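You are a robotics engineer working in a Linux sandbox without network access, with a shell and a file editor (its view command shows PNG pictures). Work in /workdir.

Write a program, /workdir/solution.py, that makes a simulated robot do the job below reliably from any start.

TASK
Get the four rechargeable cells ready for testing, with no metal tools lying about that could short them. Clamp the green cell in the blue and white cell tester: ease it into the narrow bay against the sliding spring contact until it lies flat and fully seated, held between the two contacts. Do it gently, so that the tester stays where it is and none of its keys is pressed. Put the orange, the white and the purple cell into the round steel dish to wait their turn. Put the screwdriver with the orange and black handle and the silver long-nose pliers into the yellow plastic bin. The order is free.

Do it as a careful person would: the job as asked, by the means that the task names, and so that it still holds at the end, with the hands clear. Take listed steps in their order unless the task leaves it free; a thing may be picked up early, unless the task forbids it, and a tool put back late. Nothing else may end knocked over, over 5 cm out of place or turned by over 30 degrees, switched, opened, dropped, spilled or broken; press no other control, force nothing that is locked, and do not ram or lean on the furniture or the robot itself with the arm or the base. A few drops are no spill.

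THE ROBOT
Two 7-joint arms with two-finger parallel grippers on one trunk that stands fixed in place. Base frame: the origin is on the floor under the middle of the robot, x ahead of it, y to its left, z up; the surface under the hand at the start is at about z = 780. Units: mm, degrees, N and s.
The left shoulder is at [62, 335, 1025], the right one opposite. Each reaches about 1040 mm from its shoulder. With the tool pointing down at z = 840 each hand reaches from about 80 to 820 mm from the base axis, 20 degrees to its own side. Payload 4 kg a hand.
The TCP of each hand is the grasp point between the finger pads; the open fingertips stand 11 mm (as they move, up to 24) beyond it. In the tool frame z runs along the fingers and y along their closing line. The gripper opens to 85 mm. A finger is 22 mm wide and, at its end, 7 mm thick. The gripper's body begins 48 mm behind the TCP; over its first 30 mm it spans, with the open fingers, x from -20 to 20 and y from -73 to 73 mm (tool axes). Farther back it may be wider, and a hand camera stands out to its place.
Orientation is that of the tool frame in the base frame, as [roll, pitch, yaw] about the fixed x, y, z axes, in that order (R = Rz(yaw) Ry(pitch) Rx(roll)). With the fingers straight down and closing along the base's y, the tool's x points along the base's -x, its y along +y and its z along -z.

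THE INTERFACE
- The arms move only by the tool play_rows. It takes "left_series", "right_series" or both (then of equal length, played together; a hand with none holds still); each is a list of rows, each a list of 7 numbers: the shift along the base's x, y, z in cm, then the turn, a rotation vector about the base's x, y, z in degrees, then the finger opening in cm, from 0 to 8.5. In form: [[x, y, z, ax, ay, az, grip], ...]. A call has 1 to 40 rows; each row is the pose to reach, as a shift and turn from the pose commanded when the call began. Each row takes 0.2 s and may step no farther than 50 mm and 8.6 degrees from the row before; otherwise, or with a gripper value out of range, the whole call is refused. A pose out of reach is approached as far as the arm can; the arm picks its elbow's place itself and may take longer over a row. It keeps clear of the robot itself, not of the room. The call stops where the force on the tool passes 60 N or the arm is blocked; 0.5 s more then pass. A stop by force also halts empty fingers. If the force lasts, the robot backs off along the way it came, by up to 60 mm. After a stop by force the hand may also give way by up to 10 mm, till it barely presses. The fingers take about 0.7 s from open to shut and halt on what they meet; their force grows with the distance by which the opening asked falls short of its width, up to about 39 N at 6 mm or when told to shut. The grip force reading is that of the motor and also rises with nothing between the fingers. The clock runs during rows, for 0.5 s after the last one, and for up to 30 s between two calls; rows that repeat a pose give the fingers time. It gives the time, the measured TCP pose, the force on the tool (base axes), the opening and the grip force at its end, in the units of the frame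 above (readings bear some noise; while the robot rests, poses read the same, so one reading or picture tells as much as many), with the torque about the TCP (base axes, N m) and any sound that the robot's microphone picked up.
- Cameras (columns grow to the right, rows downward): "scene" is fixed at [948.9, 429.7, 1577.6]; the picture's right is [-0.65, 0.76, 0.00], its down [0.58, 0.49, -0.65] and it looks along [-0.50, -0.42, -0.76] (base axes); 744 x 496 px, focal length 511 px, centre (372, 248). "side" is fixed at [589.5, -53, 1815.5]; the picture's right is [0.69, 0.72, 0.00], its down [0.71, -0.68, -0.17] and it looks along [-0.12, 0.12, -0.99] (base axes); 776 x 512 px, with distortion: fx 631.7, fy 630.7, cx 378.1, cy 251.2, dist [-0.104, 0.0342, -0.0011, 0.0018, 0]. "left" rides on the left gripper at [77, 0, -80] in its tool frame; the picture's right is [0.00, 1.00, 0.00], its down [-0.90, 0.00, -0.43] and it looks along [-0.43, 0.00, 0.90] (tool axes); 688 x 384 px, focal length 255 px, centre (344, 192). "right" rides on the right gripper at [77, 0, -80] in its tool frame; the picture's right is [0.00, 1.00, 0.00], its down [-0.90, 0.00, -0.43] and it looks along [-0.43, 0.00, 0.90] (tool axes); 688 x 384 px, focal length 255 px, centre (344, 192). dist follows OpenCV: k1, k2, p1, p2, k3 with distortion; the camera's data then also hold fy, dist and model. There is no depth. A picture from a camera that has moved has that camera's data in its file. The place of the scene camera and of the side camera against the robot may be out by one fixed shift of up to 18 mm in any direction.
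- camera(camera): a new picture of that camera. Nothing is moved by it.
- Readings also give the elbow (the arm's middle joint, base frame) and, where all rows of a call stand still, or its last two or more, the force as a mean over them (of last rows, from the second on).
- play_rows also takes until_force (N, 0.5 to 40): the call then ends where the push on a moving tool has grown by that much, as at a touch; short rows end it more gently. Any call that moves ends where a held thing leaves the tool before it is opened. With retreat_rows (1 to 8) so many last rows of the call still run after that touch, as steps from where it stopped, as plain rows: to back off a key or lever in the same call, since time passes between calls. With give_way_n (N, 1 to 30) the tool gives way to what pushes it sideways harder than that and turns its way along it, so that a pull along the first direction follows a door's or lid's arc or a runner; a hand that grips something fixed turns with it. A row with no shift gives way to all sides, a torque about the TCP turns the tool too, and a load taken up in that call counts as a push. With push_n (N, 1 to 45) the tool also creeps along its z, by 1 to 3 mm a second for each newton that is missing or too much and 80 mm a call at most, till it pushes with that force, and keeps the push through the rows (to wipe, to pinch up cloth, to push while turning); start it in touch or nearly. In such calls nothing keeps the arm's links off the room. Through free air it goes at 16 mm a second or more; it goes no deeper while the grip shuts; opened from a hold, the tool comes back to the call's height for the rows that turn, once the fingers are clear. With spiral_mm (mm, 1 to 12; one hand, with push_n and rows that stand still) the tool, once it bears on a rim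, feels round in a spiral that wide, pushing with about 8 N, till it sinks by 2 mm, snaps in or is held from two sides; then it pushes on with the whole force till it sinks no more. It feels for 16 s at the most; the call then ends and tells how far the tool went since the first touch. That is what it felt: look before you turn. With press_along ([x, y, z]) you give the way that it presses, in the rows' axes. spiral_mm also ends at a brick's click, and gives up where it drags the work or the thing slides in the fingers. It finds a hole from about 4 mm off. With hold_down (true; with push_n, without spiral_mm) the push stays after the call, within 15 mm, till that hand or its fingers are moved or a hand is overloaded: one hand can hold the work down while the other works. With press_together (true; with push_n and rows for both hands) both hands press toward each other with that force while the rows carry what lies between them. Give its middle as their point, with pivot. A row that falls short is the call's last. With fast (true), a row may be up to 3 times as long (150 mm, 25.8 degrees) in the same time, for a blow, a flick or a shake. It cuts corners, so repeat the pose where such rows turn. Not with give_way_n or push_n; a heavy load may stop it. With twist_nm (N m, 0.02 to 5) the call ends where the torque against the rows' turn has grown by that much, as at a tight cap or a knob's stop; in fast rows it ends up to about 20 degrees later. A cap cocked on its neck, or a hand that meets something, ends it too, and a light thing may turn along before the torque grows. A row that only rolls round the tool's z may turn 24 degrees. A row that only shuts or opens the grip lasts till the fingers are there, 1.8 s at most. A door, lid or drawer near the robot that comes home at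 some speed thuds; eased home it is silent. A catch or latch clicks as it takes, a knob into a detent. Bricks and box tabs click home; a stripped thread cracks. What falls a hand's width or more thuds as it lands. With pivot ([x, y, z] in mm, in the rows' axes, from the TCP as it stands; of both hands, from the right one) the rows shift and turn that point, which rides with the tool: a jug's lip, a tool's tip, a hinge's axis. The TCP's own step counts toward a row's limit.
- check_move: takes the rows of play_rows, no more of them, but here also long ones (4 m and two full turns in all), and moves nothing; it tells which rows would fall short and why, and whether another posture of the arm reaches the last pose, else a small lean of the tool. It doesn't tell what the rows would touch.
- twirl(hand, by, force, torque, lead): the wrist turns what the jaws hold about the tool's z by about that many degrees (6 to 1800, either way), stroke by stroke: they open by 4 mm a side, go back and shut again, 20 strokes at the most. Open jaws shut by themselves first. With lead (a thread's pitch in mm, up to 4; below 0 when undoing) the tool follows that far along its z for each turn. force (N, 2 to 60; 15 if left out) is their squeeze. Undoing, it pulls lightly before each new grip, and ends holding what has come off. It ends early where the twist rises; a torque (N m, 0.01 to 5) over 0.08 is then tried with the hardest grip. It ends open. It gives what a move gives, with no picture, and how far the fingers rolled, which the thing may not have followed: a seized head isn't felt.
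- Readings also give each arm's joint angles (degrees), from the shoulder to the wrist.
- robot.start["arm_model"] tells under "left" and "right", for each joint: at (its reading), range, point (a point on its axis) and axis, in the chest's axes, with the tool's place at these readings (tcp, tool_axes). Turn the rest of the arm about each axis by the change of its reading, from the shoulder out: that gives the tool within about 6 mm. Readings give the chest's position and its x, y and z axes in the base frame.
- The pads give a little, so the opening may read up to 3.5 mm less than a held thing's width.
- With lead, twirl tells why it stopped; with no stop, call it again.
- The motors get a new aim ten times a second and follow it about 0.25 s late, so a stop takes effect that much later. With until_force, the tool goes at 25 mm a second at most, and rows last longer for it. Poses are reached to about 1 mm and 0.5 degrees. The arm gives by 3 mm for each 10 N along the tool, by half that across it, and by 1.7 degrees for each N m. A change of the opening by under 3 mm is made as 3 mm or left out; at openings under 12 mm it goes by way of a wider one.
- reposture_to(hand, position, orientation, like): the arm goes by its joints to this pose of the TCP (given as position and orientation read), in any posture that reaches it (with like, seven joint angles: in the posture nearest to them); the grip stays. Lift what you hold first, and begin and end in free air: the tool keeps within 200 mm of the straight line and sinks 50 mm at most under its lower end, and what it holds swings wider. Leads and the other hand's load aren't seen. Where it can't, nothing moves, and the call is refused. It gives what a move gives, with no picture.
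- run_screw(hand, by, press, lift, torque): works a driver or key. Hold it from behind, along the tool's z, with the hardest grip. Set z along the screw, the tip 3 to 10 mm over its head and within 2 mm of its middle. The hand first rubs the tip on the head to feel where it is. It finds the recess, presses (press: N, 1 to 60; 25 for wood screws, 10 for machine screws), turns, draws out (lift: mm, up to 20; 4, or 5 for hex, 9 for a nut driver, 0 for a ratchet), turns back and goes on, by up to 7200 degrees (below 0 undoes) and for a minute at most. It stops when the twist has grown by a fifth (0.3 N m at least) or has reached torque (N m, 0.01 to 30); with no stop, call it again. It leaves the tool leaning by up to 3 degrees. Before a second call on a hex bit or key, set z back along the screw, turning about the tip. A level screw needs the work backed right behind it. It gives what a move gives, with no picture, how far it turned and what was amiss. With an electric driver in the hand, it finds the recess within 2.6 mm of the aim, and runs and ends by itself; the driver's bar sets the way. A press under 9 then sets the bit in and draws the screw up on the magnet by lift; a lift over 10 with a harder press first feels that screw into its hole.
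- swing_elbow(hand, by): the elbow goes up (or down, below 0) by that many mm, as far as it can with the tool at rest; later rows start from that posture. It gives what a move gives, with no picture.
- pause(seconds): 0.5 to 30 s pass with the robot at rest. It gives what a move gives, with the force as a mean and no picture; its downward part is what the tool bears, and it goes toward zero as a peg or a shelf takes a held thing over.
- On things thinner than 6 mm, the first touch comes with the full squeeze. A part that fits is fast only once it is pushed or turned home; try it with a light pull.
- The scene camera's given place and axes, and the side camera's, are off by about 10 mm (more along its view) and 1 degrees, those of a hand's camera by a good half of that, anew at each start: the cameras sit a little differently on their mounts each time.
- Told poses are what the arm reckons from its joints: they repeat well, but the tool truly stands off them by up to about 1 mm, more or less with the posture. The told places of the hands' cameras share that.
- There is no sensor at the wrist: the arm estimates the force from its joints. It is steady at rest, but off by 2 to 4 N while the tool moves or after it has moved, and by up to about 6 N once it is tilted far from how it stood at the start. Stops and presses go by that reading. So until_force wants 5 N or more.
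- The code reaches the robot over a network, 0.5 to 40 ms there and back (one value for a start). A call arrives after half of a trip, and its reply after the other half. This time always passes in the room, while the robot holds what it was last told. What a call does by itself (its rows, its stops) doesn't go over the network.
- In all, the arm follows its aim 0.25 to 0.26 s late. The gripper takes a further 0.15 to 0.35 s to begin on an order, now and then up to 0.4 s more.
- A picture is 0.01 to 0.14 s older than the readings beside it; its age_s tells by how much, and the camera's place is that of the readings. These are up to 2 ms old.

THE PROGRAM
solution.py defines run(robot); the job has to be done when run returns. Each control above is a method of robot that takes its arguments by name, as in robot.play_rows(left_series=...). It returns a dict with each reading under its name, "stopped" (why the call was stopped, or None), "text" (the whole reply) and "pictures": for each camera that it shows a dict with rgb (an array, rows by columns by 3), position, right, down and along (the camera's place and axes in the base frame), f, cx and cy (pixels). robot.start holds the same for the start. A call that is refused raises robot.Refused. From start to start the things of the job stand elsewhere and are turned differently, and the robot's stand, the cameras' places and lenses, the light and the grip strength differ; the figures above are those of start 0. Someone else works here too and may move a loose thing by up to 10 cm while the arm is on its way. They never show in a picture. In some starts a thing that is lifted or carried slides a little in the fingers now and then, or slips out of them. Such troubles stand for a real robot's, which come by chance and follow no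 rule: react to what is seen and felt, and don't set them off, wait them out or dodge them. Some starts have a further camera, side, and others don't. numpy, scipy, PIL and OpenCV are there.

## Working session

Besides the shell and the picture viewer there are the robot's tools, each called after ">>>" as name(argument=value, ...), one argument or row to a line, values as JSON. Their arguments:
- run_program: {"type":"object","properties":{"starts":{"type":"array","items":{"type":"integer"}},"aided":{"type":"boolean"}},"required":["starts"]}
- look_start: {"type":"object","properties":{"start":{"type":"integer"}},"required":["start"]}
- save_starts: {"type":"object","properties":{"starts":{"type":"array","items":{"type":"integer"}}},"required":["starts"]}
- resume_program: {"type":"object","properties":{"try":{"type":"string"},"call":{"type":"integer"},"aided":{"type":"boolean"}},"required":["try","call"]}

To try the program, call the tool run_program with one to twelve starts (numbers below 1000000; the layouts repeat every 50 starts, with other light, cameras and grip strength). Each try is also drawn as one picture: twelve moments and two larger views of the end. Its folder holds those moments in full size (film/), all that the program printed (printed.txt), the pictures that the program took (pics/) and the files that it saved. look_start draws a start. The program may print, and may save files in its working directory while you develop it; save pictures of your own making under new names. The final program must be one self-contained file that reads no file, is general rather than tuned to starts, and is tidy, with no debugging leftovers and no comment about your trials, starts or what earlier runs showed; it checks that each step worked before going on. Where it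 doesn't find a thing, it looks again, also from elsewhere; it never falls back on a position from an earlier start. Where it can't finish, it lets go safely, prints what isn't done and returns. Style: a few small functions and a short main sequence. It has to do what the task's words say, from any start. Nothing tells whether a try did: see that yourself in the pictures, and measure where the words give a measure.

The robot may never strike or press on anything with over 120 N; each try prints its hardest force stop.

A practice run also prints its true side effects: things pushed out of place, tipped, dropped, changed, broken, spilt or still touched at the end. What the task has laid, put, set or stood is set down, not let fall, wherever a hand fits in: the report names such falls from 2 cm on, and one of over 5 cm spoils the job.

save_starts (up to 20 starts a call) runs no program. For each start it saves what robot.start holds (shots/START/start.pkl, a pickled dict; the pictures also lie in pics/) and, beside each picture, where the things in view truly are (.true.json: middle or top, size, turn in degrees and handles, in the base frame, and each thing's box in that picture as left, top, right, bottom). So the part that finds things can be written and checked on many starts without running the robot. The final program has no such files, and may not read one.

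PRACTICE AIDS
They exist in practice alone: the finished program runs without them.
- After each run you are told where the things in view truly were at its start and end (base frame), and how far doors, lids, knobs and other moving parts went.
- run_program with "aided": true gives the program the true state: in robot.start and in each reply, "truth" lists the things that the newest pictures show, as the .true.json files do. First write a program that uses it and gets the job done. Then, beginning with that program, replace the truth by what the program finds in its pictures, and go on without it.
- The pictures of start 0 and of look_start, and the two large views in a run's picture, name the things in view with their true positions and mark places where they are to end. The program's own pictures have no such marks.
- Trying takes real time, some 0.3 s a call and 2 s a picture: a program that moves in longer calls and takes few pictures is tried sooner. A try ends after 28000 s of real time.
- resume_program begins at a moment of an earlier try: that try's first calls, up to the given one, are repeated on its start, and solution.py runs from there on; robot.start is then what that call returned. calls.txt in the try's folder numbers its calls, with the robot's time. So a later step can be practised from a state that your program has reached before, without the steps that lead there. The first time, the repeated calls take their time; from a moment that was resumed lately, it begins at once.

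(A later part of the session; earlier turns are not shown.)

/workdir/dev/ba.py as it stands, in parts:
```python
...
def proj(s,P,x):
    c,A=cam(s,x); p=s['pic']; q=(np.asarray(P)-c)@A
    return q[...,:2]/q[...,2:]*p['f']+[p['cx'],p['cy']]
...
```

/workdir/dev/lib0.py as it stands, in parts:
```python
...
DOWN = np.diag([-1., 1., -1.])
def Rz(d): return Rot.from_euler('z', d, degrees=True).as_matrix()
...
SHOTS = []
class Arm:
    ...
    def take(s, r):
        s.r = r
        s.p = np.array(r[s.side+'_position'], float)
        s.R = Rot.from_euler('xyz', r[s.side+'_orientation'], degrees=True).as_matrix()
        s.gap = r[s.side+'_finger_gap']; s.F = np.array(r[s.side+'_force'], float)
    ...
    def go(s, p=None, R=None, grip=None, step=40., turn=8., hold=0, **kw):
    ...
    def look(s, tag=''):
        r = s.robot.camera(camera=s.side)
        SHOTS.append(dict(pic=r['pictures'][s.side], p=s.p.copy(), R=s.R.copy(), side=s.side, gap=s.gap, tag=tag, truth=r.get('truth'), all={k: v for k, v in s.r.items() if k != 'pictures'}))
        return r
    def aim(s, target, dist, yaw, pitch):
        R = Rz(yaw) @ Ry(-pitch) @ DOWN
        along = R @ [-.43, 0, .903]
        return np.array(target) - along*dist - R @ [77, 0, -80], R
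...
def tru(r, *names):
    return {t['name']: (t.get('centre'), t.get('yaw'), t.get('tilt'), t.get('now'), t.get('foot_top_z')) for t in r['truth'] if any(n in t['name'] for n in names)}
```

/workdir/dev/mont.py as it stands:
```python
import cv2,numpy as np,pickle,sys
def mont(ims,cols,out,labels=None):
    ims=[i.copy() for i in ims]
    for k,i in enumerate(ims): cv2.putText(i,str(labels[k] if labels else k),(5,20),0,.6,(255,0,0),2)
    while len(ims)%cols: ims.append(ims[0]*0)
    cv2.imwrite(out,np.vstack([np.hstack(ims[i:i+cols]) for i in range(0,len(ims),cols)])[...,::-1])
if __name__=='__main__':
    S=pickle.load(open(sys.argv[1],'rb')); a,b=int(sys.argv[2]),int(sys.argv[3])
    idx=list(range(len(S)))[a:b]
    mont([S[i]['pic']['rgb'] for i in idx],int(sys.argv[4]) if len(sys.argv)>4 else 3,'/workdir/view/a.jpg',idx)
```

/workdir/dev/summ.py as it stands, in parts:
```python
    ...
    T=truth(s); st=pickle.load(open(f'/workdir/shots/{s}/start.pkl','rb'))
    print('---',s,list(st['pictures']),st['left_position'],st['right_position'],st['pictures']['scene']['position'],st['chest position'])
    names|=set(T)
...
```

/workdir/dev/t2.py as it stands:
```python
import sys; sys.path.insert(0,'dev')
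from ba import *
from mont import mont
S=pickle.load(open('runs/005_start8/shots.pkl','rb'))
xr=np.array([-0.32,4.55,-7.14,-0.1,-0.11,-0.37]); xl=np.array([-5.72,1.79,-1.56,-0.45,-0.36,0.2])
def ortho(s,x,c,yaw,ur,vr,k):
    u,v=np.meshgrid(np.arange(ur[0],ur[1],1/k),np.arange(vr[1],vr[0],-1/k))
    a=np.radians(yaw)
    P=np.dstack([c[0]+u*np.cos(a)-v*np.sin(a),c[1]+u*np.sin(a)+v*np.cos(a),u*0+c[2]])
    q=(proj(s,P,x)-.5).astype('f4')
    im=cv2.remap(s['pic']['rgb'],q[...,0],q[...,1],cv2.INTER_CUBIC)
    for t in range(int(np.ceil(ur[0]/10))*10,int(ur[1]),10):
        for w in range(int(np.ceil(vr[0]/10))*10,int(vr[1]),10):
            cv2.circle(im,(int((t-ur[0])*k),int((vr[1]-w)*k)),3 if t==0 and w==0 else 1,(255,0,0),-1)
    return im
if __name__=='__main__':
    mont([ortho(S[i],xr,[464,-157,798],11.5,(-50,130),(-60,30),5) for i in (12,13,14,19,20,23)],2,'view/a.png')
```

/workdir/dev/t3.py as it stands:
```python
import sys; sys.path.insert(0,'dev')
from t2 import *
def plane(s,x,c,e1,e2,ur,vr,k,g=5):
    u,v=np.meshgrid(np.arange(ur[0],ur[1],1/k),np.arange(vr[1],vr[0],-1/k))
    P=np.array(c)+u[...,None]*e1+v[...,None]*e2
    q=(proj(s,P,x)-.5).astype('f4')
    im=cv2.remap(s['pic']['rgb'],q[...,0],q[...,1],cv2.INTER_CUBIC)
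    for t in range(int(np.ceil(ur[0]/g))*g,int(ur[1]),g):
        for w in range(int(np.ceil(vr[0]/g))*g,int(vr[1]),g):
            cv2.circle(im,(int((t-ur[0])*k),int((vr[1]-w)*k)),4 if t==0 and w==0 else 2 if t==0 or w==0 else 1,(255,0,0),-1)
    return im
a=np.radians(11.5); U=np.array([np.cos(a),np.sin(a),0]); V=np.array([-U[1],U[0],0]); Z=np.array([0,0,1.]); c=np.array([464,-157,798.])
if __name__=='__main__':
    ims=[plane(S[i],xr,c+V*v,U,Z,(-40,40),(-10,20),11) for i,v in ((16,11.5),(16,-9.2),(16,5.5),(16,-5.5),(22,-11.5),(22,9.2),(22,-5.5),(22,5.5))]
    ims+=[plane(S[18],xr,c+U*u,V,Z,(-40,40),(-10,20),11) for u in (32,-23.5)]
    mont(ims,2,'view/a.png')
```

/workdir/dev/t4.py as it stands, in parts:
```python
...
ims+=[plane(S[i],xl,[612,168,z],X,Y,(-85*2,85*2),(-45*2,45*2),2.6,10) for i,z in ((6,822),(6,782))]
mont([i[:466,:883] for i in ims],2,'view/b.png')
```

>>> run_program(
  starts=[8],
  aided=true,
)

```text
start 8: the program ran to its end; ended at 62 s after 64 calls; force stops 0; side effects: green cell is still touched; picture: runs/007_start8/film.png
truly, at the start (base frame, mm): green rechargeable cell middle [320.0, -29.0, 787.0], turned -156.0 degrees; cell tester bay top [464.0, -157.0, 798.0], turned -78.0 degrees; orange rechargeable cell middle [310.0, -80.0, 787.0], turned -90.0 degrees; steel parts dish middle [612.0, 168.0, 801.0], turned 10.0 degrees; white rechargeable cell middle [661.0, -93.0, 787.0], turned 129.0 degrees; purple rechargeable cell middle [436.0, -53.0, 787.0], turned -96.0 degrees; cross screwdriver middle [580.0, 10.0, 795.0], turned -10.0 degrees; hardware bin middle [385.0, 165.0, 842.0], turned -90.0 degrees; long-nose pliers middle [768.0, 114.0, 783.0], turned 160.0 degrees; tester off button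 middle [458.0, -179.0, 800.0], slid to -0.0 (shut 0.0, open 2.0); tester zero button middle [470.0, -176.0, 800.0], slid to -0.0 (shut 0.0, open 2.0); shielding bag with spare parts middle [406.0, -180.0, 786.0], turned -90.0 degrees; tester hold button middle [482.0, -175.0, 800.0], slid to -0.0 (shut 0.0, open 2.0); inlet wire middle [364.0, -293.0, 817.0]; mains fan rotor middle [323.0, -253.0, 800.0], turned to -0.0 degrees (shut 0.0, open 360.0); tester test button middle [495.0, -173.0, 800.0], slid to -0.0 (shut 0.0, open 2.0)
truly, at the end (base frame, mm): green rechargeable cell middle [468.0, -156.0, 817.0], turned -78.0 degrees; cell tester bay top [466.0, -157.0, 798.0], turned -78.0 degrees; orange rechargeable cell middle [310.0, -80.0, 787.0], turned -90.0 degrees; steel parts dish middle [612.0, 168.0, 801.0], turned 10.0 degrees; white rechargeable cell middle [661.0, -93.0, 787.0], turned 129.0 degrees; purple rechargeable cell middle [436.0, -53.0, 787.0], turned -96.0 degrees; cross screwdriver middle [580.0, 10.0, 795.0], turned -10.0 degrees; hardware bin middle [385.0, 165.0, 842.0], turned -90.0 degrees; long-nose pliers middle [768.0, 114.0, 783.0], turned 160.0 degrees; tester zero button middle [472.0, -176.0, 800.0], slid to -0.0 (shut 0.0, open 2.0); tester hold button middle [484.0, -174.0, 800.0], slid to -0.0 (shut 0.0, open 2.0); tester off button middle [460.0, -178.0, 800.0], slid to -0.0 (shut 0.0, open 2.0); tester test button middle [497.0, -172.0, 800.0], slid to -0.0 (shut 0.0, open 2.0); tester on button middle [511.0, -170.0, 800.0], slid to -0.0 (shut 0.0, open 2.0); blue and white cell tester middle [507.0, -159.0, 795.0], turned -90.0 degrees; shielding bag with spare parts middle [406.0, -180.0, 786.0], turned -90.0 degrees
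truly, parts that move: tester off button slides from 0 (shut) to 2 (open) mm: -0 at the start, -0 to -0 on the way, -0 at the end; tester zero button slides from 0 (shut) to 2 (open) mm: -0 at the start, -0 to -0 on the way, -0 at the end; tester hold button slides from 0 (shut) to 2 (open) mm: -0 at the start, -0 to -0 on the way, -0 at the end; mains fan rotor turns from 0 (shut) to 360 (open) degrees: -0 at the start, -0 to -0 on the way, -0 at the end; tester test button slides from 0 (shut) to 2 (open) mm: -0 at the start, -0 to -0 on the way, -0 at the end; tester on button slides from 0 (shut) to 2 (open) mm: -0 at the start, -0 to -0 on the way, -0 at the end; tester spring contact slides from 0 (shut) to 4 (open) mm: -0 at the start, -0 to -0 on the way, -0 at the end
at [-1.8 -0.1 15.4] F [ 1.6 -0.7  0.3] 14.1 {'green rechargeable cell': ([462.0, -157.0, 814.0], -79.0, 15, None, [800.0, 827.0]), 'blue and white cell tester': ([503.0, -160.0, 795.0], -90.0, 0, None, [780.0, 809.0])}
(-3.5, 15, -15) at [-4.1  0.1 15.3] F [ 1.  -0.8  0.2] 14.1 {'green rechargeable cell': ([460.0, -158.0, 814.0], -79.0, 15, None, [800.0, 827.0]), 'blue and white cell tester': ([501.0, -160.0, 795.0], -90.0, 0, None, [780.0, 809.0])}
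(3.5, 15, -15) at [ 3.   0.2 14.9] F [-1.5 -0.3 -1.1] 14.1 {'green rechargeable cell': ([467.0, -156.0, 813.0], -79.0, 15, None, [799.0, 826.0]), 'tester spring contact': ([436.0, -163.0, 804.0], None, None, -0.0, None), 'blue and white cell tester': ([501.0, -160.0, 795.0], -90.0, 0, None, [780.0, 809.0])}
(3.5, 30, -15) at [ 3.4  0.4 30. ] F [ 0.4 -1.  -1.9] 14.1 
(-2, 30, 15) at [-2.  -0.2 30.3] F [-2.  -0.3 -2.4] 14.1 
(-2, 15, 15) at [-1.7 -0.1 19.5] F [-3.7 -3.1  9.8] 14.1 {'green rechargeable cell': ([463.0, -157.0, 817.0], -78.0, 14, None, [804.0, 831.0]), 'blue and white cell tester': ([501.0, -160.0, 795.0], -90.0, 0, None, [780.0, 809.0])}
(-1, 15, 15) at [-1.5  0.  19.4] F [-3.5 -2.9  9.8] 14.1 {'green rechargeable cell': ([463.0, -157.0, 817.0], -78.0, 14, None, [804.0, 831.0]), 'blue and white cell tester': ([502.0, -160.0, 795.0], -90.0, 0, None, [780.0, 809.0])}
(0, 15, 15) at [-0.5  0.3 19.6] F [-3.8 -1.5  8.4] 14.1 {'green rechargeable cell': ([464.0, -157.0, 817.0], -78.0, 14, None, [804.0, 831.0]), 'blue and white cell tester': ([503.0, -160.0, 795.0], -90.0, 0, None, [780.0, 809.0])}
(1, 15, 15) at [ 0.9  0.2 19.4] F [-3.8 -2.2  7.8] 14.1 {'green rechargeable cell': ([465.0, -157.0, 817.0], -78.0, 14, None, [804.0, 831.0]), 'blue and white cell tester': ([504.0, -160.0, 795.0], -90.0, 0, None, [780.0, 809.0])}
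(2, 15, 15) at [ 1.9  0.1 19.3] F [-4.8 -2.2  6.9] 14.1 {'green rechargeable cell': ([466.0, -156.0, 817.0], -78.0, 14, None, [804.0, 831.0]), 'blue and white cell tester': ([505.0, -159.0, 795.0], -90.0, 0, None, [780.0, 809.0])}
(3, 15, 15) at [ 3.2  0.2 19.4] F [-5.5 -2.6  7.4] 14.1 {'green rechargeable cell': ([467.0, -156.0, 817.0], -78.0, 14, None, [804.0, 831.0]), 'blue and white cell tester': ([506.0, -159.0, 795.0], -90.0, 0, None, [780.0, 809.0])}
(4, 15, 15) at [ 4.2  0.1 19.6] F [-4.9 -2.3  7.2] 14.1 {'green rechargeable cell': ([468.0, -156.0, 817.0], -78.0, 14, None, [804.0, 831.0]), 'blue and white cell tester': ([507.0, -159.0, 795.0], -90.0, 0, None, [780.0, 809.0])}
```

```bash
cd /workdir; cut -c1-330 runs/007_start8/printed.txt | head -12 | sed "s/green rechargeable cell/g/; s/blue and white cell tester/T/; s/None, //g"; cat runs/007_start8/calls.txt | head -14| tr '\n' ';'
```

```text
hop 2.4 [-0.8  0.   0.4] [-30.0, -12.5, 2.0, 98.1, 0.3, 94.2, 122.0] 121.45421426012933
hop 16.4 [0.1 0.2 0.2] [36.1, 16.8, -16.8, 98.8, 5.4, 65.4, -120.7] -115.86451443776053
hop 28.4 [ 0.5  0.4 -0.2] [18.5, 20.6, -6.3, 90.3, 2.3, 69.2, -13.8] -12.38309533553661
(0, 30, -15) at [-0.6  0.2 30.5] F [ 0.4 -2.4  1.3] 14.1 {'g': ([463.0, -157.0, 828.0], -79.0, 15, [815.0, 842.0]), 'T': ([505.0, -160.0, 795.0], -90.0, 0, [780.0, 809.0])}
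(3.5, 20, -15) at [ 3.4  0.3 20. ] F [-1.5  0.2  0.6] 14.1 {'g': ([467.0, -156.0, 818.0], -79.0, 15, [805.0, 831.0]), 'T': ([505.0, -160.0, 795.0], -90.0, 0, [780.0, 809.0])}
(3.5, 15, -15) at [ 3.1  0.  15.1] F [-0.3 -0.5  2.2] 14.1 {'g': ([467.0, -156.0, 813.0], -79.0, 15, [800.0, 827.0]), 'tester spring contact': ([440.0, -162.0, 804.0], -0.0, None), 'T': ([505.0, -160.0, 795.0], -90.0, 0, [780.0, 809.0])}
(2.5, 15, -15) at [ 3.1  0.  15.2] F [-0.3 -0.5  2.1] 14.1 {'g': ([467.0, -156.0, 813.0], -79.0, 15, [800.0, 827.0]), 'tester spring contact': ([440.0, -162.0, 804.0], -0.0, None), 'T': ([505.0, -160.0, 795.0], -90.0, 0, [780.0, 809.0])}
(1.5, 15, -15) at [ 1.2  0.4 14.9] F [ 0.3 -0.9  0.7] 14.1 {'g': ([465.0, -156.0, 813.0], -79.0, 15, [800.0, 826.0]), 'T': ([505.0, -160.0, 795.0], -90.0, 0, [780.0, 809.0])}
(0.5, 15, -15) at [ 0.2 -0.2 14.7] F [ 0.9 -0.2  0.8] 14.1 {'g': ([465.0, -157.0, 813.0], -79.0, 15, [799.0, 826.0]), 'T': ([505.0, -160.0, 795.0], -90.0, 0, [780.0, 809.0])}
(-0.5, 15, -15) at [-0.9  0.5 14.7] F [ 0.9 -1.   0.4] 14.1 {'g': ([463.0, -157.0, 813.0], -79.0, 15, [799.0, 826.0]), 'T': ([504.0, -160.0, 795.0], -90.0, 0, [780.0, 809.0])}
(-1.5, 15, -15) at [-1.8 -0.1 15.5] F [ 1.4 -0.8  0.5] 14.1 {'g': ([462.0, -157.0, 814.0], -79.0, 15, [800.0, 827.0]), 'T': ([503.0, -160.0, 795.0], -90.0, 0, [780.0, 809.0])}
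(-2.5, 15, -15) at [-1.8 -0.1 15.4] F [ 1.6 -0.7  0.3] 14.1 {'g': ([462.0, -157.0, 814.0], -79.0, 15, [800.0, 827.0]), 'T': ([503.0, -160.0, 795.0], -90.0, 0, [780.0, 809.0])}
1 2.4 s reposture_to;2 16.4 s reposture_to;3 18.2 s play_rows;4 19.5 s play_rows;5 20.8 s play_rows;6 20.9 s camera;7 22.4 s play_rows;8 28.4 s reposture_to;9 30.5 s play_rows;10 30.5 s camera;11 30.5 s camera;12 32.3 s play_rows;13 32.3 s camera;14 32.3 s camera;
```

```bash
cd /workdir; cat dev/lib0.py > solution.py; cat >> solution.py <<'E'
def run(robot):
    A = Arm(robot, 'right'); A.grip = 0
    bay = np.array([464, -157, 798.])
    R0 = Rz(11.5-180) @ DOWN
    U, V = Rz(11.5)[:, 0], Rz(11.5)[:, 1]
    def cell(u, z, tilt, look=True, **kw):
        R = Rot.from_rotvec(V*tilt, degrees=True).as_matrix() @ R0
        A.go(bay + U*u + [0, 0, z] - R[:, 2]*20.5, R, hold=3, **kw)
        q = A.p + A.R[:, 2]*20.5 - bay
        print(np.round((u, z, tilt), 1), 'at', np.round([q@U, q@V, q[2]], 1), 'F', np.round([A.F@U, A.F@V, A.F[2]], 1), A.gap, end=' ')
        if look:
            A.look(); r = robot.camera(camera='scene')
            print([(k[:8], v[0], v[2], v[3]) for k, v in tru(r, 'green', 'spring', 'white cell tester').items()], end='')
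        print()
    cell(-2, 30, 15, look=False)
    cell(-2, 15, 15, step=3)
    for u in (-.5, 1, 2.5): cell(u, 15, 15, step=1)
    for t in (12, 9, 6, 4): cell(2.5, 8 + 25*np.sin(np.radians(t)), t, turn=1)
    A.go(grip=22, hold=3); cell(2.5, 40, 0)
    A.go(grip=0)
    cell(0, 20, 0, look=False)
    for z in (18, 16.5, 15, 13.5): cell(0, z, 0)
    cell(0, 40, 0); A.go(grip=85); A.look()
    pickle.dump(SHOTS, open('shots.pkl', 'wb'))
E
```

```text
(no output)
```

>>> resume_program(
  try="runs/007_start8",
  call=8,
  aided=true,
)

```text
start 8: the program ran to its end; ended at 59 s after 48 calls; force stops 0; side effects: none; picture: runs/008_start8/film.png
truly, at the start (base frame, mm): green rechargeable cell middle [320.0, -29.0, 787.0], turned -156.0 degrees; cell tester bay top [464.0, -157.0, 798.0], turned -78.0 degrees; orange rechargeable cell middle [310.0, -80.0, 787.0], turned -90.0 degrees; steel parts dish middle [612.0, 168.0, 801.0], turned 10.0 degrees; white rechargeable cell middle [661.0, -93.0, 787.0], turned 129.0 degrees; purple rechargeable cell middle [436.0, -53.0, 787.0], turned -96.0 degrees; cross screwdriver middle [580.0, 10.0, 795.0], turned -10.0 degrees; hardware bin middle [385.0, 165.0, 842.0], turned -90.0 degrees; long-nose pliers middle [768.0, 114.0, 783.0], turned 160.0 degrees; tester off button middle [458.0, -179.0, 800.0], slid to -0.0 (shut 0.0, open 2.0); tester zero button middle [470.0, -176.0, 800.0], slid to -0.0 (shut 0.0, open 2.0); shielding bag with spare parts middle [406.0, -180.0, 786.0], turned -90.0 degrees; tester hold button middle [482.0, -175.0, 800.0], slid to -0.0 (shut 0.0, open 2.0); inlet wire middle [364.0, -293.0, 817.0]; mains fan rotor middle [323.0, -253.0, 800.0], turned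 to -0.0 degrees (shut 0.0, open 360.0); tester test button middle [495.0, -173.0, 800.0], slid to -0.0 (shut 0.0, open 2.0)
truly, at the end (base frame, mm): green rechargeable cell middle [467.0, -156.0, 805.0], turned -79.0 degrees; cell tester bay top [466.0, -156.0, 798.0], turned -79.0 degrees; orange rechargeable cell middle [310.0, -80.0, 787.0], turned -90.0 degrees; steel parts dish middle [612.0, 168.0, 801.0], turned 10.0 degrees; white rechargeable cell middle [661.0, -93.0, 787.0], turned 129.0 degrees; purple rechargeable cell middle [436.0, -53.0, 787.0], turned -96.0 degrees; cross screwdriver middle [580.0, 10.0, 795.0], turned -10.0 degrees; hardware bin middle [385.0, 165.0, 842.0], turned -90.0 degrees; long-nose pliers middle [768.0, 114.0, 783.0], turned 160.0 degrees; tester zero button middle [472.0, -175.0, 800.0], slid to -0.0 (shut 0.0, open 2.0); tester off button middle [460.0, -177.0, 800.0], slid to -0.0 (shut 0.0, open 2.0); tester hold button middle [484.0, -174.0, 800.0], slid to -0.0 (shut 0.0, open 2.0); tester test button middle [497.0, -172.0, 800.0], slid to -0.0 (shut 0.0, open 2.0); tester on button middle [511.0, -170.0, 800.0], slid to -0.0 (shut 0.0, open 2.0); blue and white cell tester middle [507.0, -159.0, 795.0], turned -91.0 degrees; shielding bag with spare parts middle [406.0, -180.0, 786.0], turned -90.0 degrees
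truly, parts that move: tester off button slides from 0 (shut) to 2 (open) mm: -0 at the start, -0 to -0 on the way, -0 at the end; tester zero button slides from 0 (shut) to 2 (open) mm: -0 at the start, -0 to -0 on the way, -0 at the end; tester hold button slides from 0 (shut) to 2 (open) mm: -0 at the start, -0 to -0 on the way, -0 at the end; mains fan rotor turns from 0 (shut) to 360 (open) degrees: -0 at the start, -0 to -0 on the way, -0 at the end; tester test button slides from 0 (shut) to 2 (open) mm: -0 at the start, -0 to -0 on the way, -0 at the end; tester on button slides from 0 (shut) to 2 (open) mm: -0 at the start, -0 to -0 on the way, -0 at the end
[-2 30 15] at [-2.2 -0.  30.3] F [-0.  -1.  -2.2] 14.1 
[-2 15 15] at [-2.5 -0.1 15.4] F [-1.2  0.6 -1.1] 14.1 [('green re', [462.0, -157.0, 813.0], 15, None), ('blue and', [505.0, -160.0, 795.0], 0, None)]
[-0.5 15.  15. ] at [-1.4  0.2 15.4] F [-1.5  0.4 -0.7] 14.1 [('green re', [463.0, -157.0, 813.0], 15, None), ('blue and', [505.0, -160.0, 795.0], 0, None)]
[ 1 15 15] at [ 0.6  0.1 14.9] F [-3.2  0.9 -2.2] 14.1 [('green re', [465.0, -157.0, 813.0], 15, None), ('blue and', [505.0, -159.0, 795.0], 0, None)]
[ 2.5 15.  15. ] at [ 2.3 -0.4 14.8] F [-2.7  1.  -2.9] 14.1 [('green re', [466.0, -157.0, 813.0], 15, None), ('blue and', [507.0, -159.0, 795.0], 0, None)]
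[ 2.5 13.2 12. ] at [ 1.9  0.2 13.5] F [-1.2 -0.3  0.1] 14.1 [('green re', [466.0, -156.0, 811.0], 12, None), ('blue and', [507.0, -159.0, 795.0], 0, None)]
[ 2.5 11.9  9. ] at [ 2.8  0.2 14.3] F [0.9 0.3 1.7] 14.1 [('green re', [467.0, -156.0, 812.0], 9, None), ('blue and', [507.0, -159.0, 795.0], 0, None)]
[ 2.5 10.6  6. ] at [ 2.  -0.3 11.1] F [-0.6 -1.4 -0.4] 14.1 [('green re', [466.0, -157.0, 809.0], 6, None), ('blue and', [507.0, -159.0, 795.0], 0, None)]
[2.5 9.7 4. ] at [ 2.5 -0.2 10.8] F [-0.1 -2.   0.1] 14.1 [('green re', [467.0, -157.0, 809.0], 4, None), ('blue and', [507.0, -159.0, 795.0], 0, None)]
[ 2.5 40.   0. ] at [ 2.1  0.2 39.9] F [-0.3 -1.  -2.1] 22.8 [('green re', [467.0, -156.0, 809.0], 4, None), ('blue and', [507.0, -159.0, 795.0], 0, None)]
[ 0 20  0] at [-0.5  0.3 20. ] F [ 0.7 -0.6 -0.4] 0.0 
[ 0 18  0] at [-0.5  0.3 18.1] F [ 0.4 -0.5 -0.8] 0.0 [('green re', [467.0, -156.0, 805.0], 1, None), ('blue and', [507.0, -159.0, 795.0], 0, None)]
[ 0.  16.5  0. ] at [-0.2  0.2 17.2] F [-0.5 -0.2  1.3] 0.0 [('green re', [467.0, -156.0, 805.0], 1, None), ('blue and', [507.0, -159.0, 795.0], 0, None)]
[ 0 15  0] at [-0.2  0.2 17.1] F [-0.9 -0.   3.4] 0.0 [('green re', [467.0, -156.0, 805.0], 1, None), ('blue and', [507.0, -159.0, 795.0], 0, None)]
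[ 0.  13.5  0. ] at [-0.2  0.4 17. ] F [-1.2 -0.5  5.6] 0.0 [('green re', [467.0, -156.0, 805.0], 1, None), ('blue and', [507.0, -159.0, 795.0], 0, None)]
[ 0 40  0] at [-0.5 -0.3 39.9] F [-0.1 -1.3 -2.4] 0.0 [('green re', [467.0, -156.0, 805.0], 1, None), ('blue and', [507.0, -159.0, 795.0], 0, None)]
```

```bash
cd /workdir; cat dev/lib0.py > solution.py; cat >> solution.py <<'E'
def run(robot):
    A = Arm(robot, 'right')
    bay = np.array([466, -156.5, 798.])
    R0 = Rz(11.5-180) @ DOWN
    U, V = Rz(11.5)[:, 0], Rz(11.5)[:, 1]
    def show():
        r = A.look(); print([t for t in r['truth'] if 'green' in t['name'] or 'spring' in t['name']])
    def views():
        for d, yaw, pitch in [(130, -78, 30), (125, -78, -15), (125, -168, -20)]:
            p, R = A.aim(bay + [0, 0, 7] - U*10, d, yaw, pitch); p[2] = max(p[2], 840); A.go(p, R); show()
    views()
    for u in (-12, 14):
        A.go(bay + U*u + [0, 0, 50], R0, grip=0, hold=3)
        for z in (38, 36, 34):
            A.go(bay + U*u + [0, 0, z], step=3, hold=3); print(A.p - bay, A.F); 
        A.go(bay + U*u + [0, 0, 60]); A.go(grip=85); views()
    pickle.dump(SHOTS, open('shots.pkl', 'wb'))
E
```

```text
(no output)
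```

>>> resume_program(
  try="runs/008_start8",
  call=56,
  aided=true,
)

```text
start 8: the program ran to its end; ended at 100 s after 30 calls; force stops 0; side effects: none; picture: runs/009_start8/film.png
truly, at the start (base frame, mm): green rechargeable cell middle [320.0, -29.0, 787.0], turned -156.0 degrees; cell tester bay top [464.0, -157.0, 798.0], turned -78.0 degrees; orange rechargeable cell middle [310.0, -80.0, 787.0], turned -90.0 degrees; steel parts dish middle [612.0, 168.0, 801.0], turned 10.0 degrees; white rechargeable cell middle [661.0, -93.0, 787.0], turned 129.0 degrees; purple rechargeable cell middle [436.0, -53.0, 787.0], turned -96.0 degrees; cross screwdriver middle [580.0, 10.0, 795.0], turned -10.0 degrees; hardware bin middle [385.0, 165.0, 842.0], turned -90.0 degrees; long-nose pliers middle [768.0, 114.0, 783.0], turned 160.0 degrees; tester off button middle [458.0, -179.0, 800.0], slid to -0.0 (shut 0.0, open 2.0); tester zero button middle [470.0, -176.0, 800.0], slid to -0.0 (shut 0.0, open 2.0); shielding bag with spare parts middle [406.0, -180.0, 786.0], turned -90.0 degrees; tester hold button middle [482.0, -175.0, 800.0], slid to -0.0 (shut 0.0, open 2.0); inlet wire middle [364.0, -293.0, 817.0]; mains fan rotor middle [323.0, -253.0, 800.0], turned to -0.0 degrees (shut 0.0, open 360.0); tester test button middle [495.0, -173.0, 800.0], slid to -0.0 (shut 0.0, open 2.0)
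truly, at the end (base frame, mm): green rechargeable cell middle [467.0, -156.0, 805.0], turned -79.0 degrees; cell tester bay top [466.0, -156.0, 798.0], turned -79.0 degrees; orange rechargeable cell middle [310.0, -80.0, 787.0], turned -90.0 degrees; steel parts dish middle [612.0, 168.0, 801.0], turned 10.0 degrees; white rechargeable cell middle [661.0, -93.0, 787.0], turned 129.0 degrees; purple rechargeable cell middle [436.0, -53.0, 787.0], turned -96.0 degrees; cross screwdriver middle [580.0, 10.0, 795.0], turned -10.0 degrees; hardware bin middle [385.0, 165.0, 842.0], turned -90.0 degrees; long-nose pliers middle [768.0, 114.0, 783.0], turned 160.0 degrees; tester spring contact middle [442.0, -161.0, 804.0], slid to 0.4 (shut 0.0, open 4.0); tester off button middle [460.0, -177.0, 800.0], slid to -0.0 (shut 0.0, open 2.0); shielding bag with spare parts middle [406.0, -180.0, 786.0], turned -90.0 degrees; tester zero button middle [472.0, -175.0, 800.0], slid to -0.0 (shut 0.0, open 2.0); tester hold button middle [484.0, -174.0, 800.0], slid to -0.0 (shut 0.0, open 2.0); bent solder offcut middle [431.0, -218.0, 781.0], turned -90.0 degrees; black barrel plug middle [412.0, -225.0, 785.0], turned -92.0 degrees
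truly, parts that move: tester off button slides from 0 (shut) to 2 (open) mm: -0 at the start, -0 to -0 on the way, -0 at the end; tester zero button slides from 0 (shut) to 2 (open) mm: -0 at the start, -0 to -0 on the way, -0 at the end; tester hold button slides from 0 (shut) to 2 (open) mm: -0 at the start, -0 to -0 on the way, -0 at the end; mains fan rotor turns from 0 (shut) to 360 (open) degrees: -0 at the start, -0 to -0 on the way, -0 at the end; tester test button slides from 0 (shut) to 2 (open) mm: -0 at the start, -0 to -0 on the way, -0 at the end; tester on button slides from 0 (shut) to 2 (open) mm: -0 at the start, -0 to -0 on the way, -0 at the end; tester spring contact slides from 0 (shut) to 4 (open) mm: 0.4 at the start, 0.4 to 0.5 on the way, 0.4 at the end
t', 'centre': [442.0, -161.0, 804.0], 'moves': 'slides', 'axis': [-0.98, -0.19, 0.0], 'now': 0.4, 'shut_open': [0.0, 4.0]}]
[{'name': 'green rechargeable cell', 'centre': [467.0, -156.0, 805.0], 'size': [14.0, 50.0, 14.0], 'yaw': -79.0, 'tilt': 1, 'foot_top_z': [798.0, 812.0]}, {'name': 'tester spring contact', 'centre': [442.0, -161.0, 804.0], 'moves': 'slides', 'axis': [-0.98, -0.19, 0.0], 'now': 0.4, 'shut_open': [0.0, 4.0]}]
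[-11.8  -2.   38.5] [ 0.9 -0.9  1. ]
[-11.5  -1.8  38. ] [ 0.5 -1.9  4.2]
[-11.4  -1.6  37.8] [-0.9 -2.5  7.6]
[{'name': 'green rechargeable cell', 'centre': [467.0, -156.0, 805.0], 'size': [14.0, 50.0, 14.0], 'yaw': -79.0, 'tilt': 2, 'foot_top_z': [798.0, 813.0]}, {'name': 'tester spring contact', 'centre': [442.0, -161.0, 804.0], 'moves': 'slides', 'axis': [-0.98, -0.19, 0.0], 'now': 0.4, 'shut_open': [0.0, 4.0]}]
[{'name': 'green rechargeable cell', 'centre': [467.0, -156.0, 805.0], 'size': [14.0, 50.0, 14.0], 'yaw': -79.0, 'tilt': 2, 'foot_top_z': [798.0, 813.0]}, {'name': 'tester spring contact', 'centre': [442.0, -161.0, 804.0], 'moves': 'slides', 'axis': [-0.98, -0.19, 0.0], 'now': 0.4, 'shut_open': [0.0, 4.0]}]
[{'name': 'green rechargeable cell', 'centre': [467.0, -156.0, 805.0], 'size': [14.0, 50.0, 14.0], 'yaw': -79.0, 'tilt': 2, 'foot_top_z': [798.0, 813.0]}, {'name': 'tester spring contact', 'centre': [442.0, -161.0, 804.0], 'moves': 'slides', 'axis': [-0.98, -0.19, 0.0], 'now': 0.4, 'shut_open': [0.0, 4.0]}]
[13.7  3.1 37.7] [ 0.4 -1.   1.4]
[13.8  3.2 37.5] [-0.5 -1.1  4.8]
[13.8  3.3 37.3] [-1.1 -1.4  7. ]
[{'name': 'green rechargeable cell', 'centre': [467.0, -156.0, 805.0], 'size': [14.0, 50.0, 14.0], 'yaw': -79.0, 'tilt': 3, 'foot_top_z': [798.0, 813.0]}, {'name': 'tester spring contact', 'centre': [442.0, -161.0, 804.0], 'moves': 'slides', 'axis': [-0.98, -0.19, 0.0], 'now': 0.4, 'shut_open': [0.0, 4.0]}]
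[{'name': 'green rechargeable cell', 'centre': [467.0, -156.0, 805.0], 'size': [14.0, 50.0, 14.0], 'yaw': -79.0, 'tilt': 3, 'foot_top_z': [798.0, 813.0]}, {'name': 'tester spring contact', 'centre': [442.0, -161.0, 804.0], 'moves': 'slides', 'axis': [-0.98, -0.19, 0.0], 'now': 0.4, 'shut_open': [0.0, 4.0]}]
[{'name': 'green rechargeable cell', 'centre': [467.0, -156.0, 805.0], 'size': [14.0, 50.0, 14.0], 'yaw': -79.0, 'tilt': 3, 'foot_top_z': [798.0, 813.0]}, {'name': 'tester spring contact', 'centre': [442.0, -161.0, 804.0], 'moves': 'slides', 'axis': [-0.98, -0.19, 0.0], 'now': 0.4, 'shut_open': [0.0, 4.0]}]
```

```bash
cd /workdir; python3 - <<'E'
import sys; sys.path.insert(0,'/workdir/dev')
from mont import *
S=pickle.load(open('/workdir/runs/009_start8/shots.pkl','rb'))
mont([cv2.resize(s['pic']['rgb'][90:240,244:444],None,fx=3,fy=3,interpolation=cv2.INTER_CUBIC) for s in S[6:9]],3,'/workdir/view/a.jpg')
E
```

```text
(no output)
```

View /workdir/view/a.jpg

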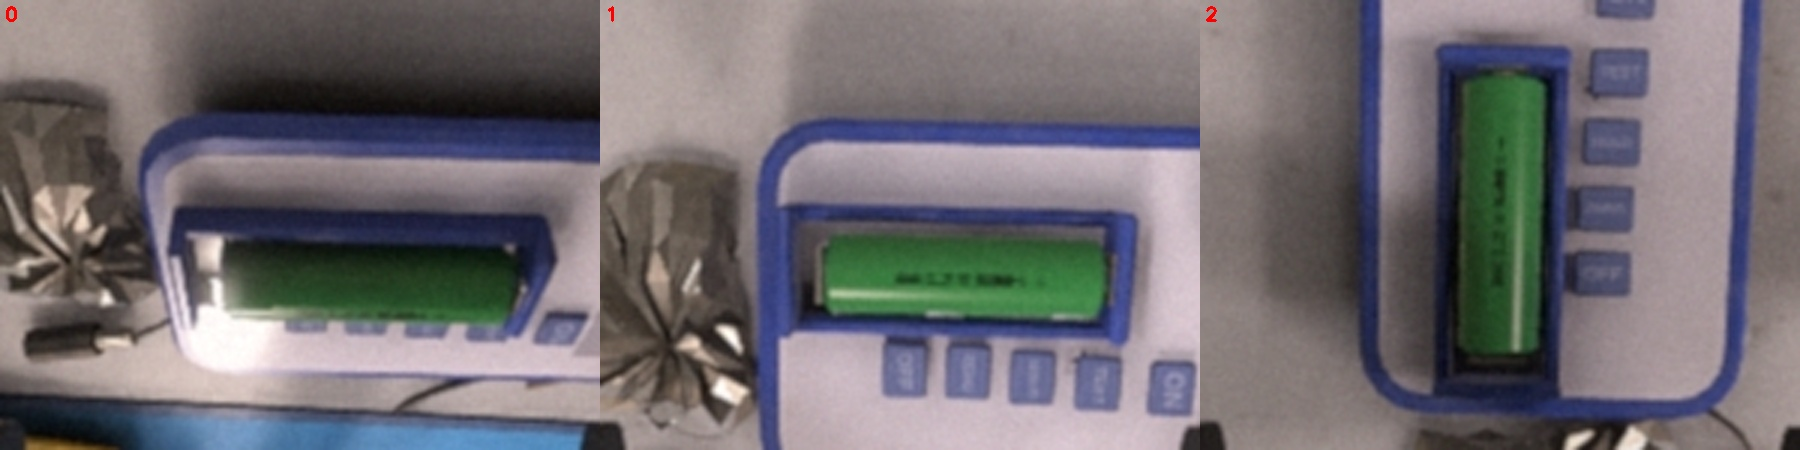

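```bash
cd /workdir; cat > dev/t5.py <<'E'
import sys; sys.path.insert(0,'dev')
from t3 import *
def tip(gap): return np.sqrt(57.5**2 - (gap/2 - 5.5)**2) - 33
def hand(gap):
    y, z = gap/2, tip(gap)
    q = np.arccos((y - 5.5)/57.5) - .99
    knuckle = (30.6 + 31.7*np.cos(q), -84 + 31.7*np.sin(q))
    links = [((x, y+3.5, z-3.5), (x, y+3.5, z-36), 3.5) for x in (-7.5, 0, 7.5)]
    links += [((x, y+8, z-26), (x, y+9, z-42), 6) for x in (-7, 7)]
    links += [((x, y+8, z-44), (x, 13, -78), 7) for x in (-13, 13)]
    links += [((0, y+8, z-42), (0, y+25.5, z-51), 7), ((0, y+25.5, z-51), (0, *knuckle), 6.5), ((0, *knuckle), (0, 30, -84), 6.5),
              ((0, 15, -85), (0, 15, -110), 24), ((0, 0, -140), (0, 0, -300), 40), ((82, 5, -113), (40, 5, -135), 18), ((-44, 5, -108), (-44, 5, -128), 15), ((60, 0, -165), (60, 30, -165), 24)]
    balls = np.vstack([np.linspace((*a, r), (*b, r), 2 + int(np.linalg.norm(np.subtract(a, b))/r)) for a, b, r in links])
    return np.vstack([balls, balls*[1, -1, 1, 1]])
ims=[]
for i in (24,25,26,27):
    s=S[i]; a=s['all']; p=np.array(a['right_position']); R=Rot.from_euler('xyz',a['right_orientation'],degrees=True).as_matrix()
    e=R[:,0] if i==24 else R[:,1]
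    im=plane(s,xl,p,e,-R[:,2],(-110,110),(-35,200),2.2,10)
    im=np.clip((im/255.)**.5*255,0,255).astype('u1')
    B=hand(a['right_finger_gap']); print(len(B),a['right_finger_gap'])
    for b in B:
        cv2.circle(im,(int((b[0 if i==24 else 1]+110)*2.2),int((200+b[2])*2.2)),int(b[3]*2.2),(0,255,0),1)
    ims.append(im)
mont(ims,4,'view/a.png')
S6=pickle.load(open('runs/006_start8/shots.pkl','rb')); ims=[]
for s in (S6[0],S6[1],S6[5]):
    im=np.clip((s['pic']['rgb']/255.)**.5*255,0,255).astype('u1'); B=hand(s['gap']); B=B[B[:,2]>-70]; P=B[:,:3]@s['R'].T+s['p']; uv=proj(s,P,xr); c,A=cam(s,xr)
    for q,r,d in zip(uv,B[:,3],(P-c)@A[:,2]): cv2.circle(im,tuple(map(int,q)),int(r*255/d),(0,255,0),1)
    ims.append(im)
mont(ims,3,'view/b.png')
import os
for k in range(0,35,4):
    st=pickle.load(open(f'shots/{k}/start.pkl','rb'))
    for h in ('left','right'):
        p=st['pictures'][h]; print(k,h,p['f'],p['cx'],p['cy'],p['rgb'].shape,np.round(p['position']-st[h+'_position'],1),end=' | ')
    print()
E
python3 dev/t5.py; python3 -c "
import cv2,numpy as np
a=cv2.imread('/workdir/view/a.png');b=cv2.imread('/workdir/view/b.png'); w=max(a.shape[1],b.shape[1])
cv2.imwrite('/workdir/view/a.jpg',np.vstack([np.pad(x,((0,0),(0,w-x.shape[1]),(0,0))) for x in (a,b)]))"
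```

```text
198 85.2
198 85.2
198 40.5
198 14.4
0 left 255.3 344.0 192.0 (384, 688, 3) [-75.8  -0.6  80.7] | 0 right 255.3 344.0 192.0 (384, 688, 3) [-76.9   2.   79.5] | 
4 left 255.3 344.0 192.0 (384, 688, 3) [-76.    0.3  80.5] | 4 right 255.3 344.0 192.0 (384, 688, 3) [-78.2   1.4  79.7] | 
8 left 255.3 344.0 192.0 (384, 688, 3) [-76.7  -0.7  80.6] | 8 right 255.3 344.0 192.0 (384, 688, 3) [-76.4   1.   79.3] | 
12 left 255.3 344.0 192.0 (384, 688, 3) [-76.5   0.7  80.5] | 12 right 255.3 344.0 192.0 (384, 688, 3) [-78.3  -0.4  79.3] | 
16 left 255.3 344.0 192.0 (384, 688, 3) [-76.6  -1.4  80.6] | 16 right 255.3 344.0 192.0 (384, 688, 3) [-75.5   1.2  79.6] | 
20 left 255.3 344.0 192.0 (384, 688, 3) [-77.5  -0.9  80.6] | 20 right 255.3 344.0 192.0 (384, 688, 3) [-76.   -0.5  79.8] | 
24 left 255.3 344.0 192.0 (384, 688, 3) [-78.    0.2  80.3] | 24 right 255.3 344.0 192.0 (384, 688, 3) [-76.4  -0.9  79.5] | 
28 left 255.3 344.0 192.0 (384, 688, 3) [-76.5   0.9  80.5] | 28 right 255.3 344.0 192.0 (384, 688, 3) [-78.4  -0.7  79.5] | 
32 left 255.3 344.0 192.0 (384, 688, 3) [-76.5   1.3  80.5] | 32 right 255.3 344.0 192.0 (384, 688, 3) [-78.5  -1.1  79.2] | 
```

View /workdir/view/a.jpg

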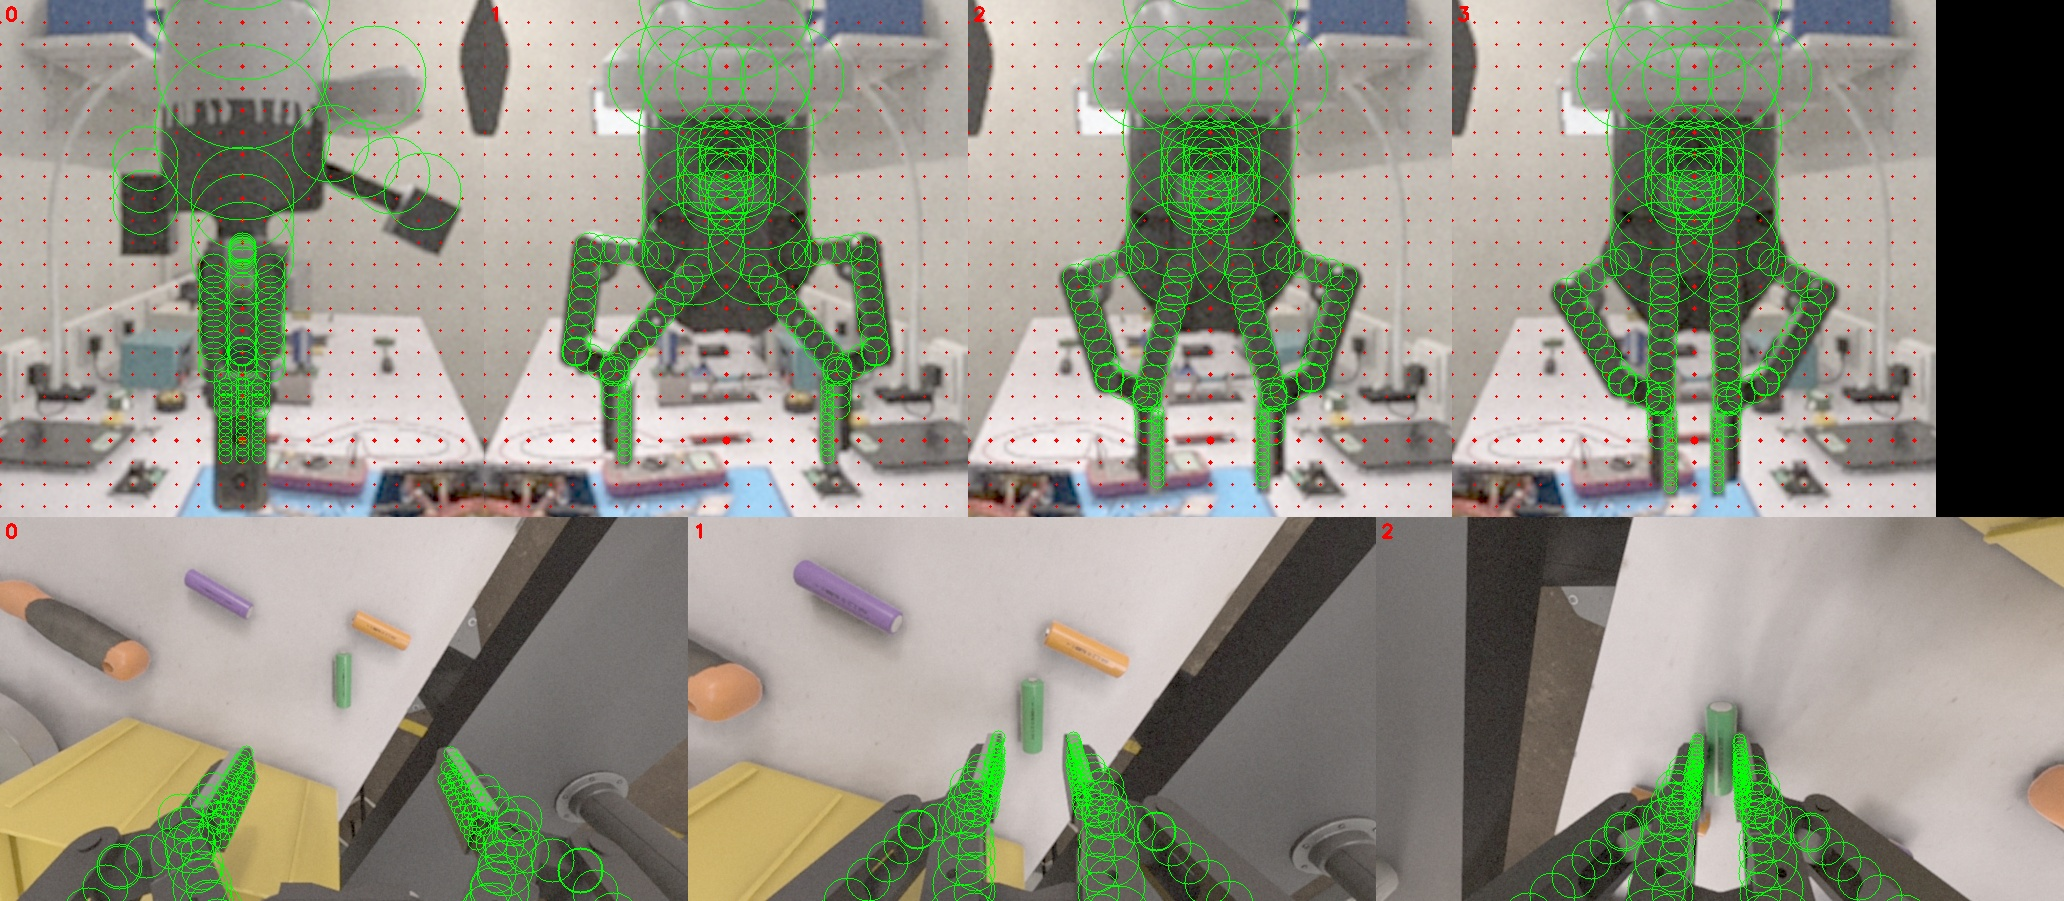

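```bash
cd /workdir; python3 - <<'E'
import numpy as np
outer_up=[(817,74),(640,78),(590,77),(540,84),(500,97),(450,93),(380,78),(300,60),(220,52),(160,56),(90,80),(12,120)]
inner_up=[(25,137),(100,100),(170,81),(240,82),(330,100),(420,122),(505,128)]
inner_lo=[(512,145),(440,190),(360,255),(280,315),(210,350),(140,362),(70,360)]
outer_lo=[(70,378),(150,385),(230,372),(300,340),(380,280),(450,230),(550,180),(600,165),(670,145),(740,113),(817,82)]
f=lambda P:(np.array(P,float)-[442,234])*[1,-1]/5.2
tip=f([(817,78)])[0]; mid=f([(18,128),(70,369)]).mean(0); e=(tip-mid)/np.linalg.norm(tip-mid); n=np.array([-e[1],e[0]])
o=tip-45*e
print(np.degrees(np.arctan2(e[1],e[0])),o)
for P in (outer_up,inner_up,inner_lo,outer_lo): print([(round((p-o)@e,1),round((p-o)@n,1)) for p in f(P)].__repr__().replace('np.float64',''))
E
```

```text
12.43852257362995 [28.17163896 20.3073627 ]
[((45.2), (0.8)), ((11.8), (7.3)), ((2.4), (9.6)), ((-7.3), (10.3)), ((-15.3), (9.6)), ((-24.5), (12.4)), ((-37.1), (18.1)), ((-51.3), (24.8)), ((-66.0), (29.6)), ((-77.5), (31.3)), ((-91.6), (29.7)), ((-107.9), (25.5))]
[((-106.2), (21.7)), ((-90.6), (25.6)), ((-76.6), (26.2)), ((-63.5), (23.1)), ((-47.4), (16.0)), ((-31.4), (8.2)), ((-15.7), (3.5))]
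[((-15.1), (0.1)), ((-30.4), (-5.4)), ((-48.2), (-14.3)), ((-65.7), (-22.3)), ((-80.3), (-25.9)), ((-93.9), (-25.3)), ((-107.0), (-22.0))]
[((-107.7), (-25.4)), ((-93.0), (-30.0)), ((-77.4), (-30.9)), ((-62.9), (-27.8)), ((-45.4), (-19.8)), ((-30.2), (-13.3)), ((-9.4), (-8.1)), ((0.6), (-7.3)), ((14.6), (-6.5)), ((29.1), (-3.4)), ((44.8), (-0.8))]
```

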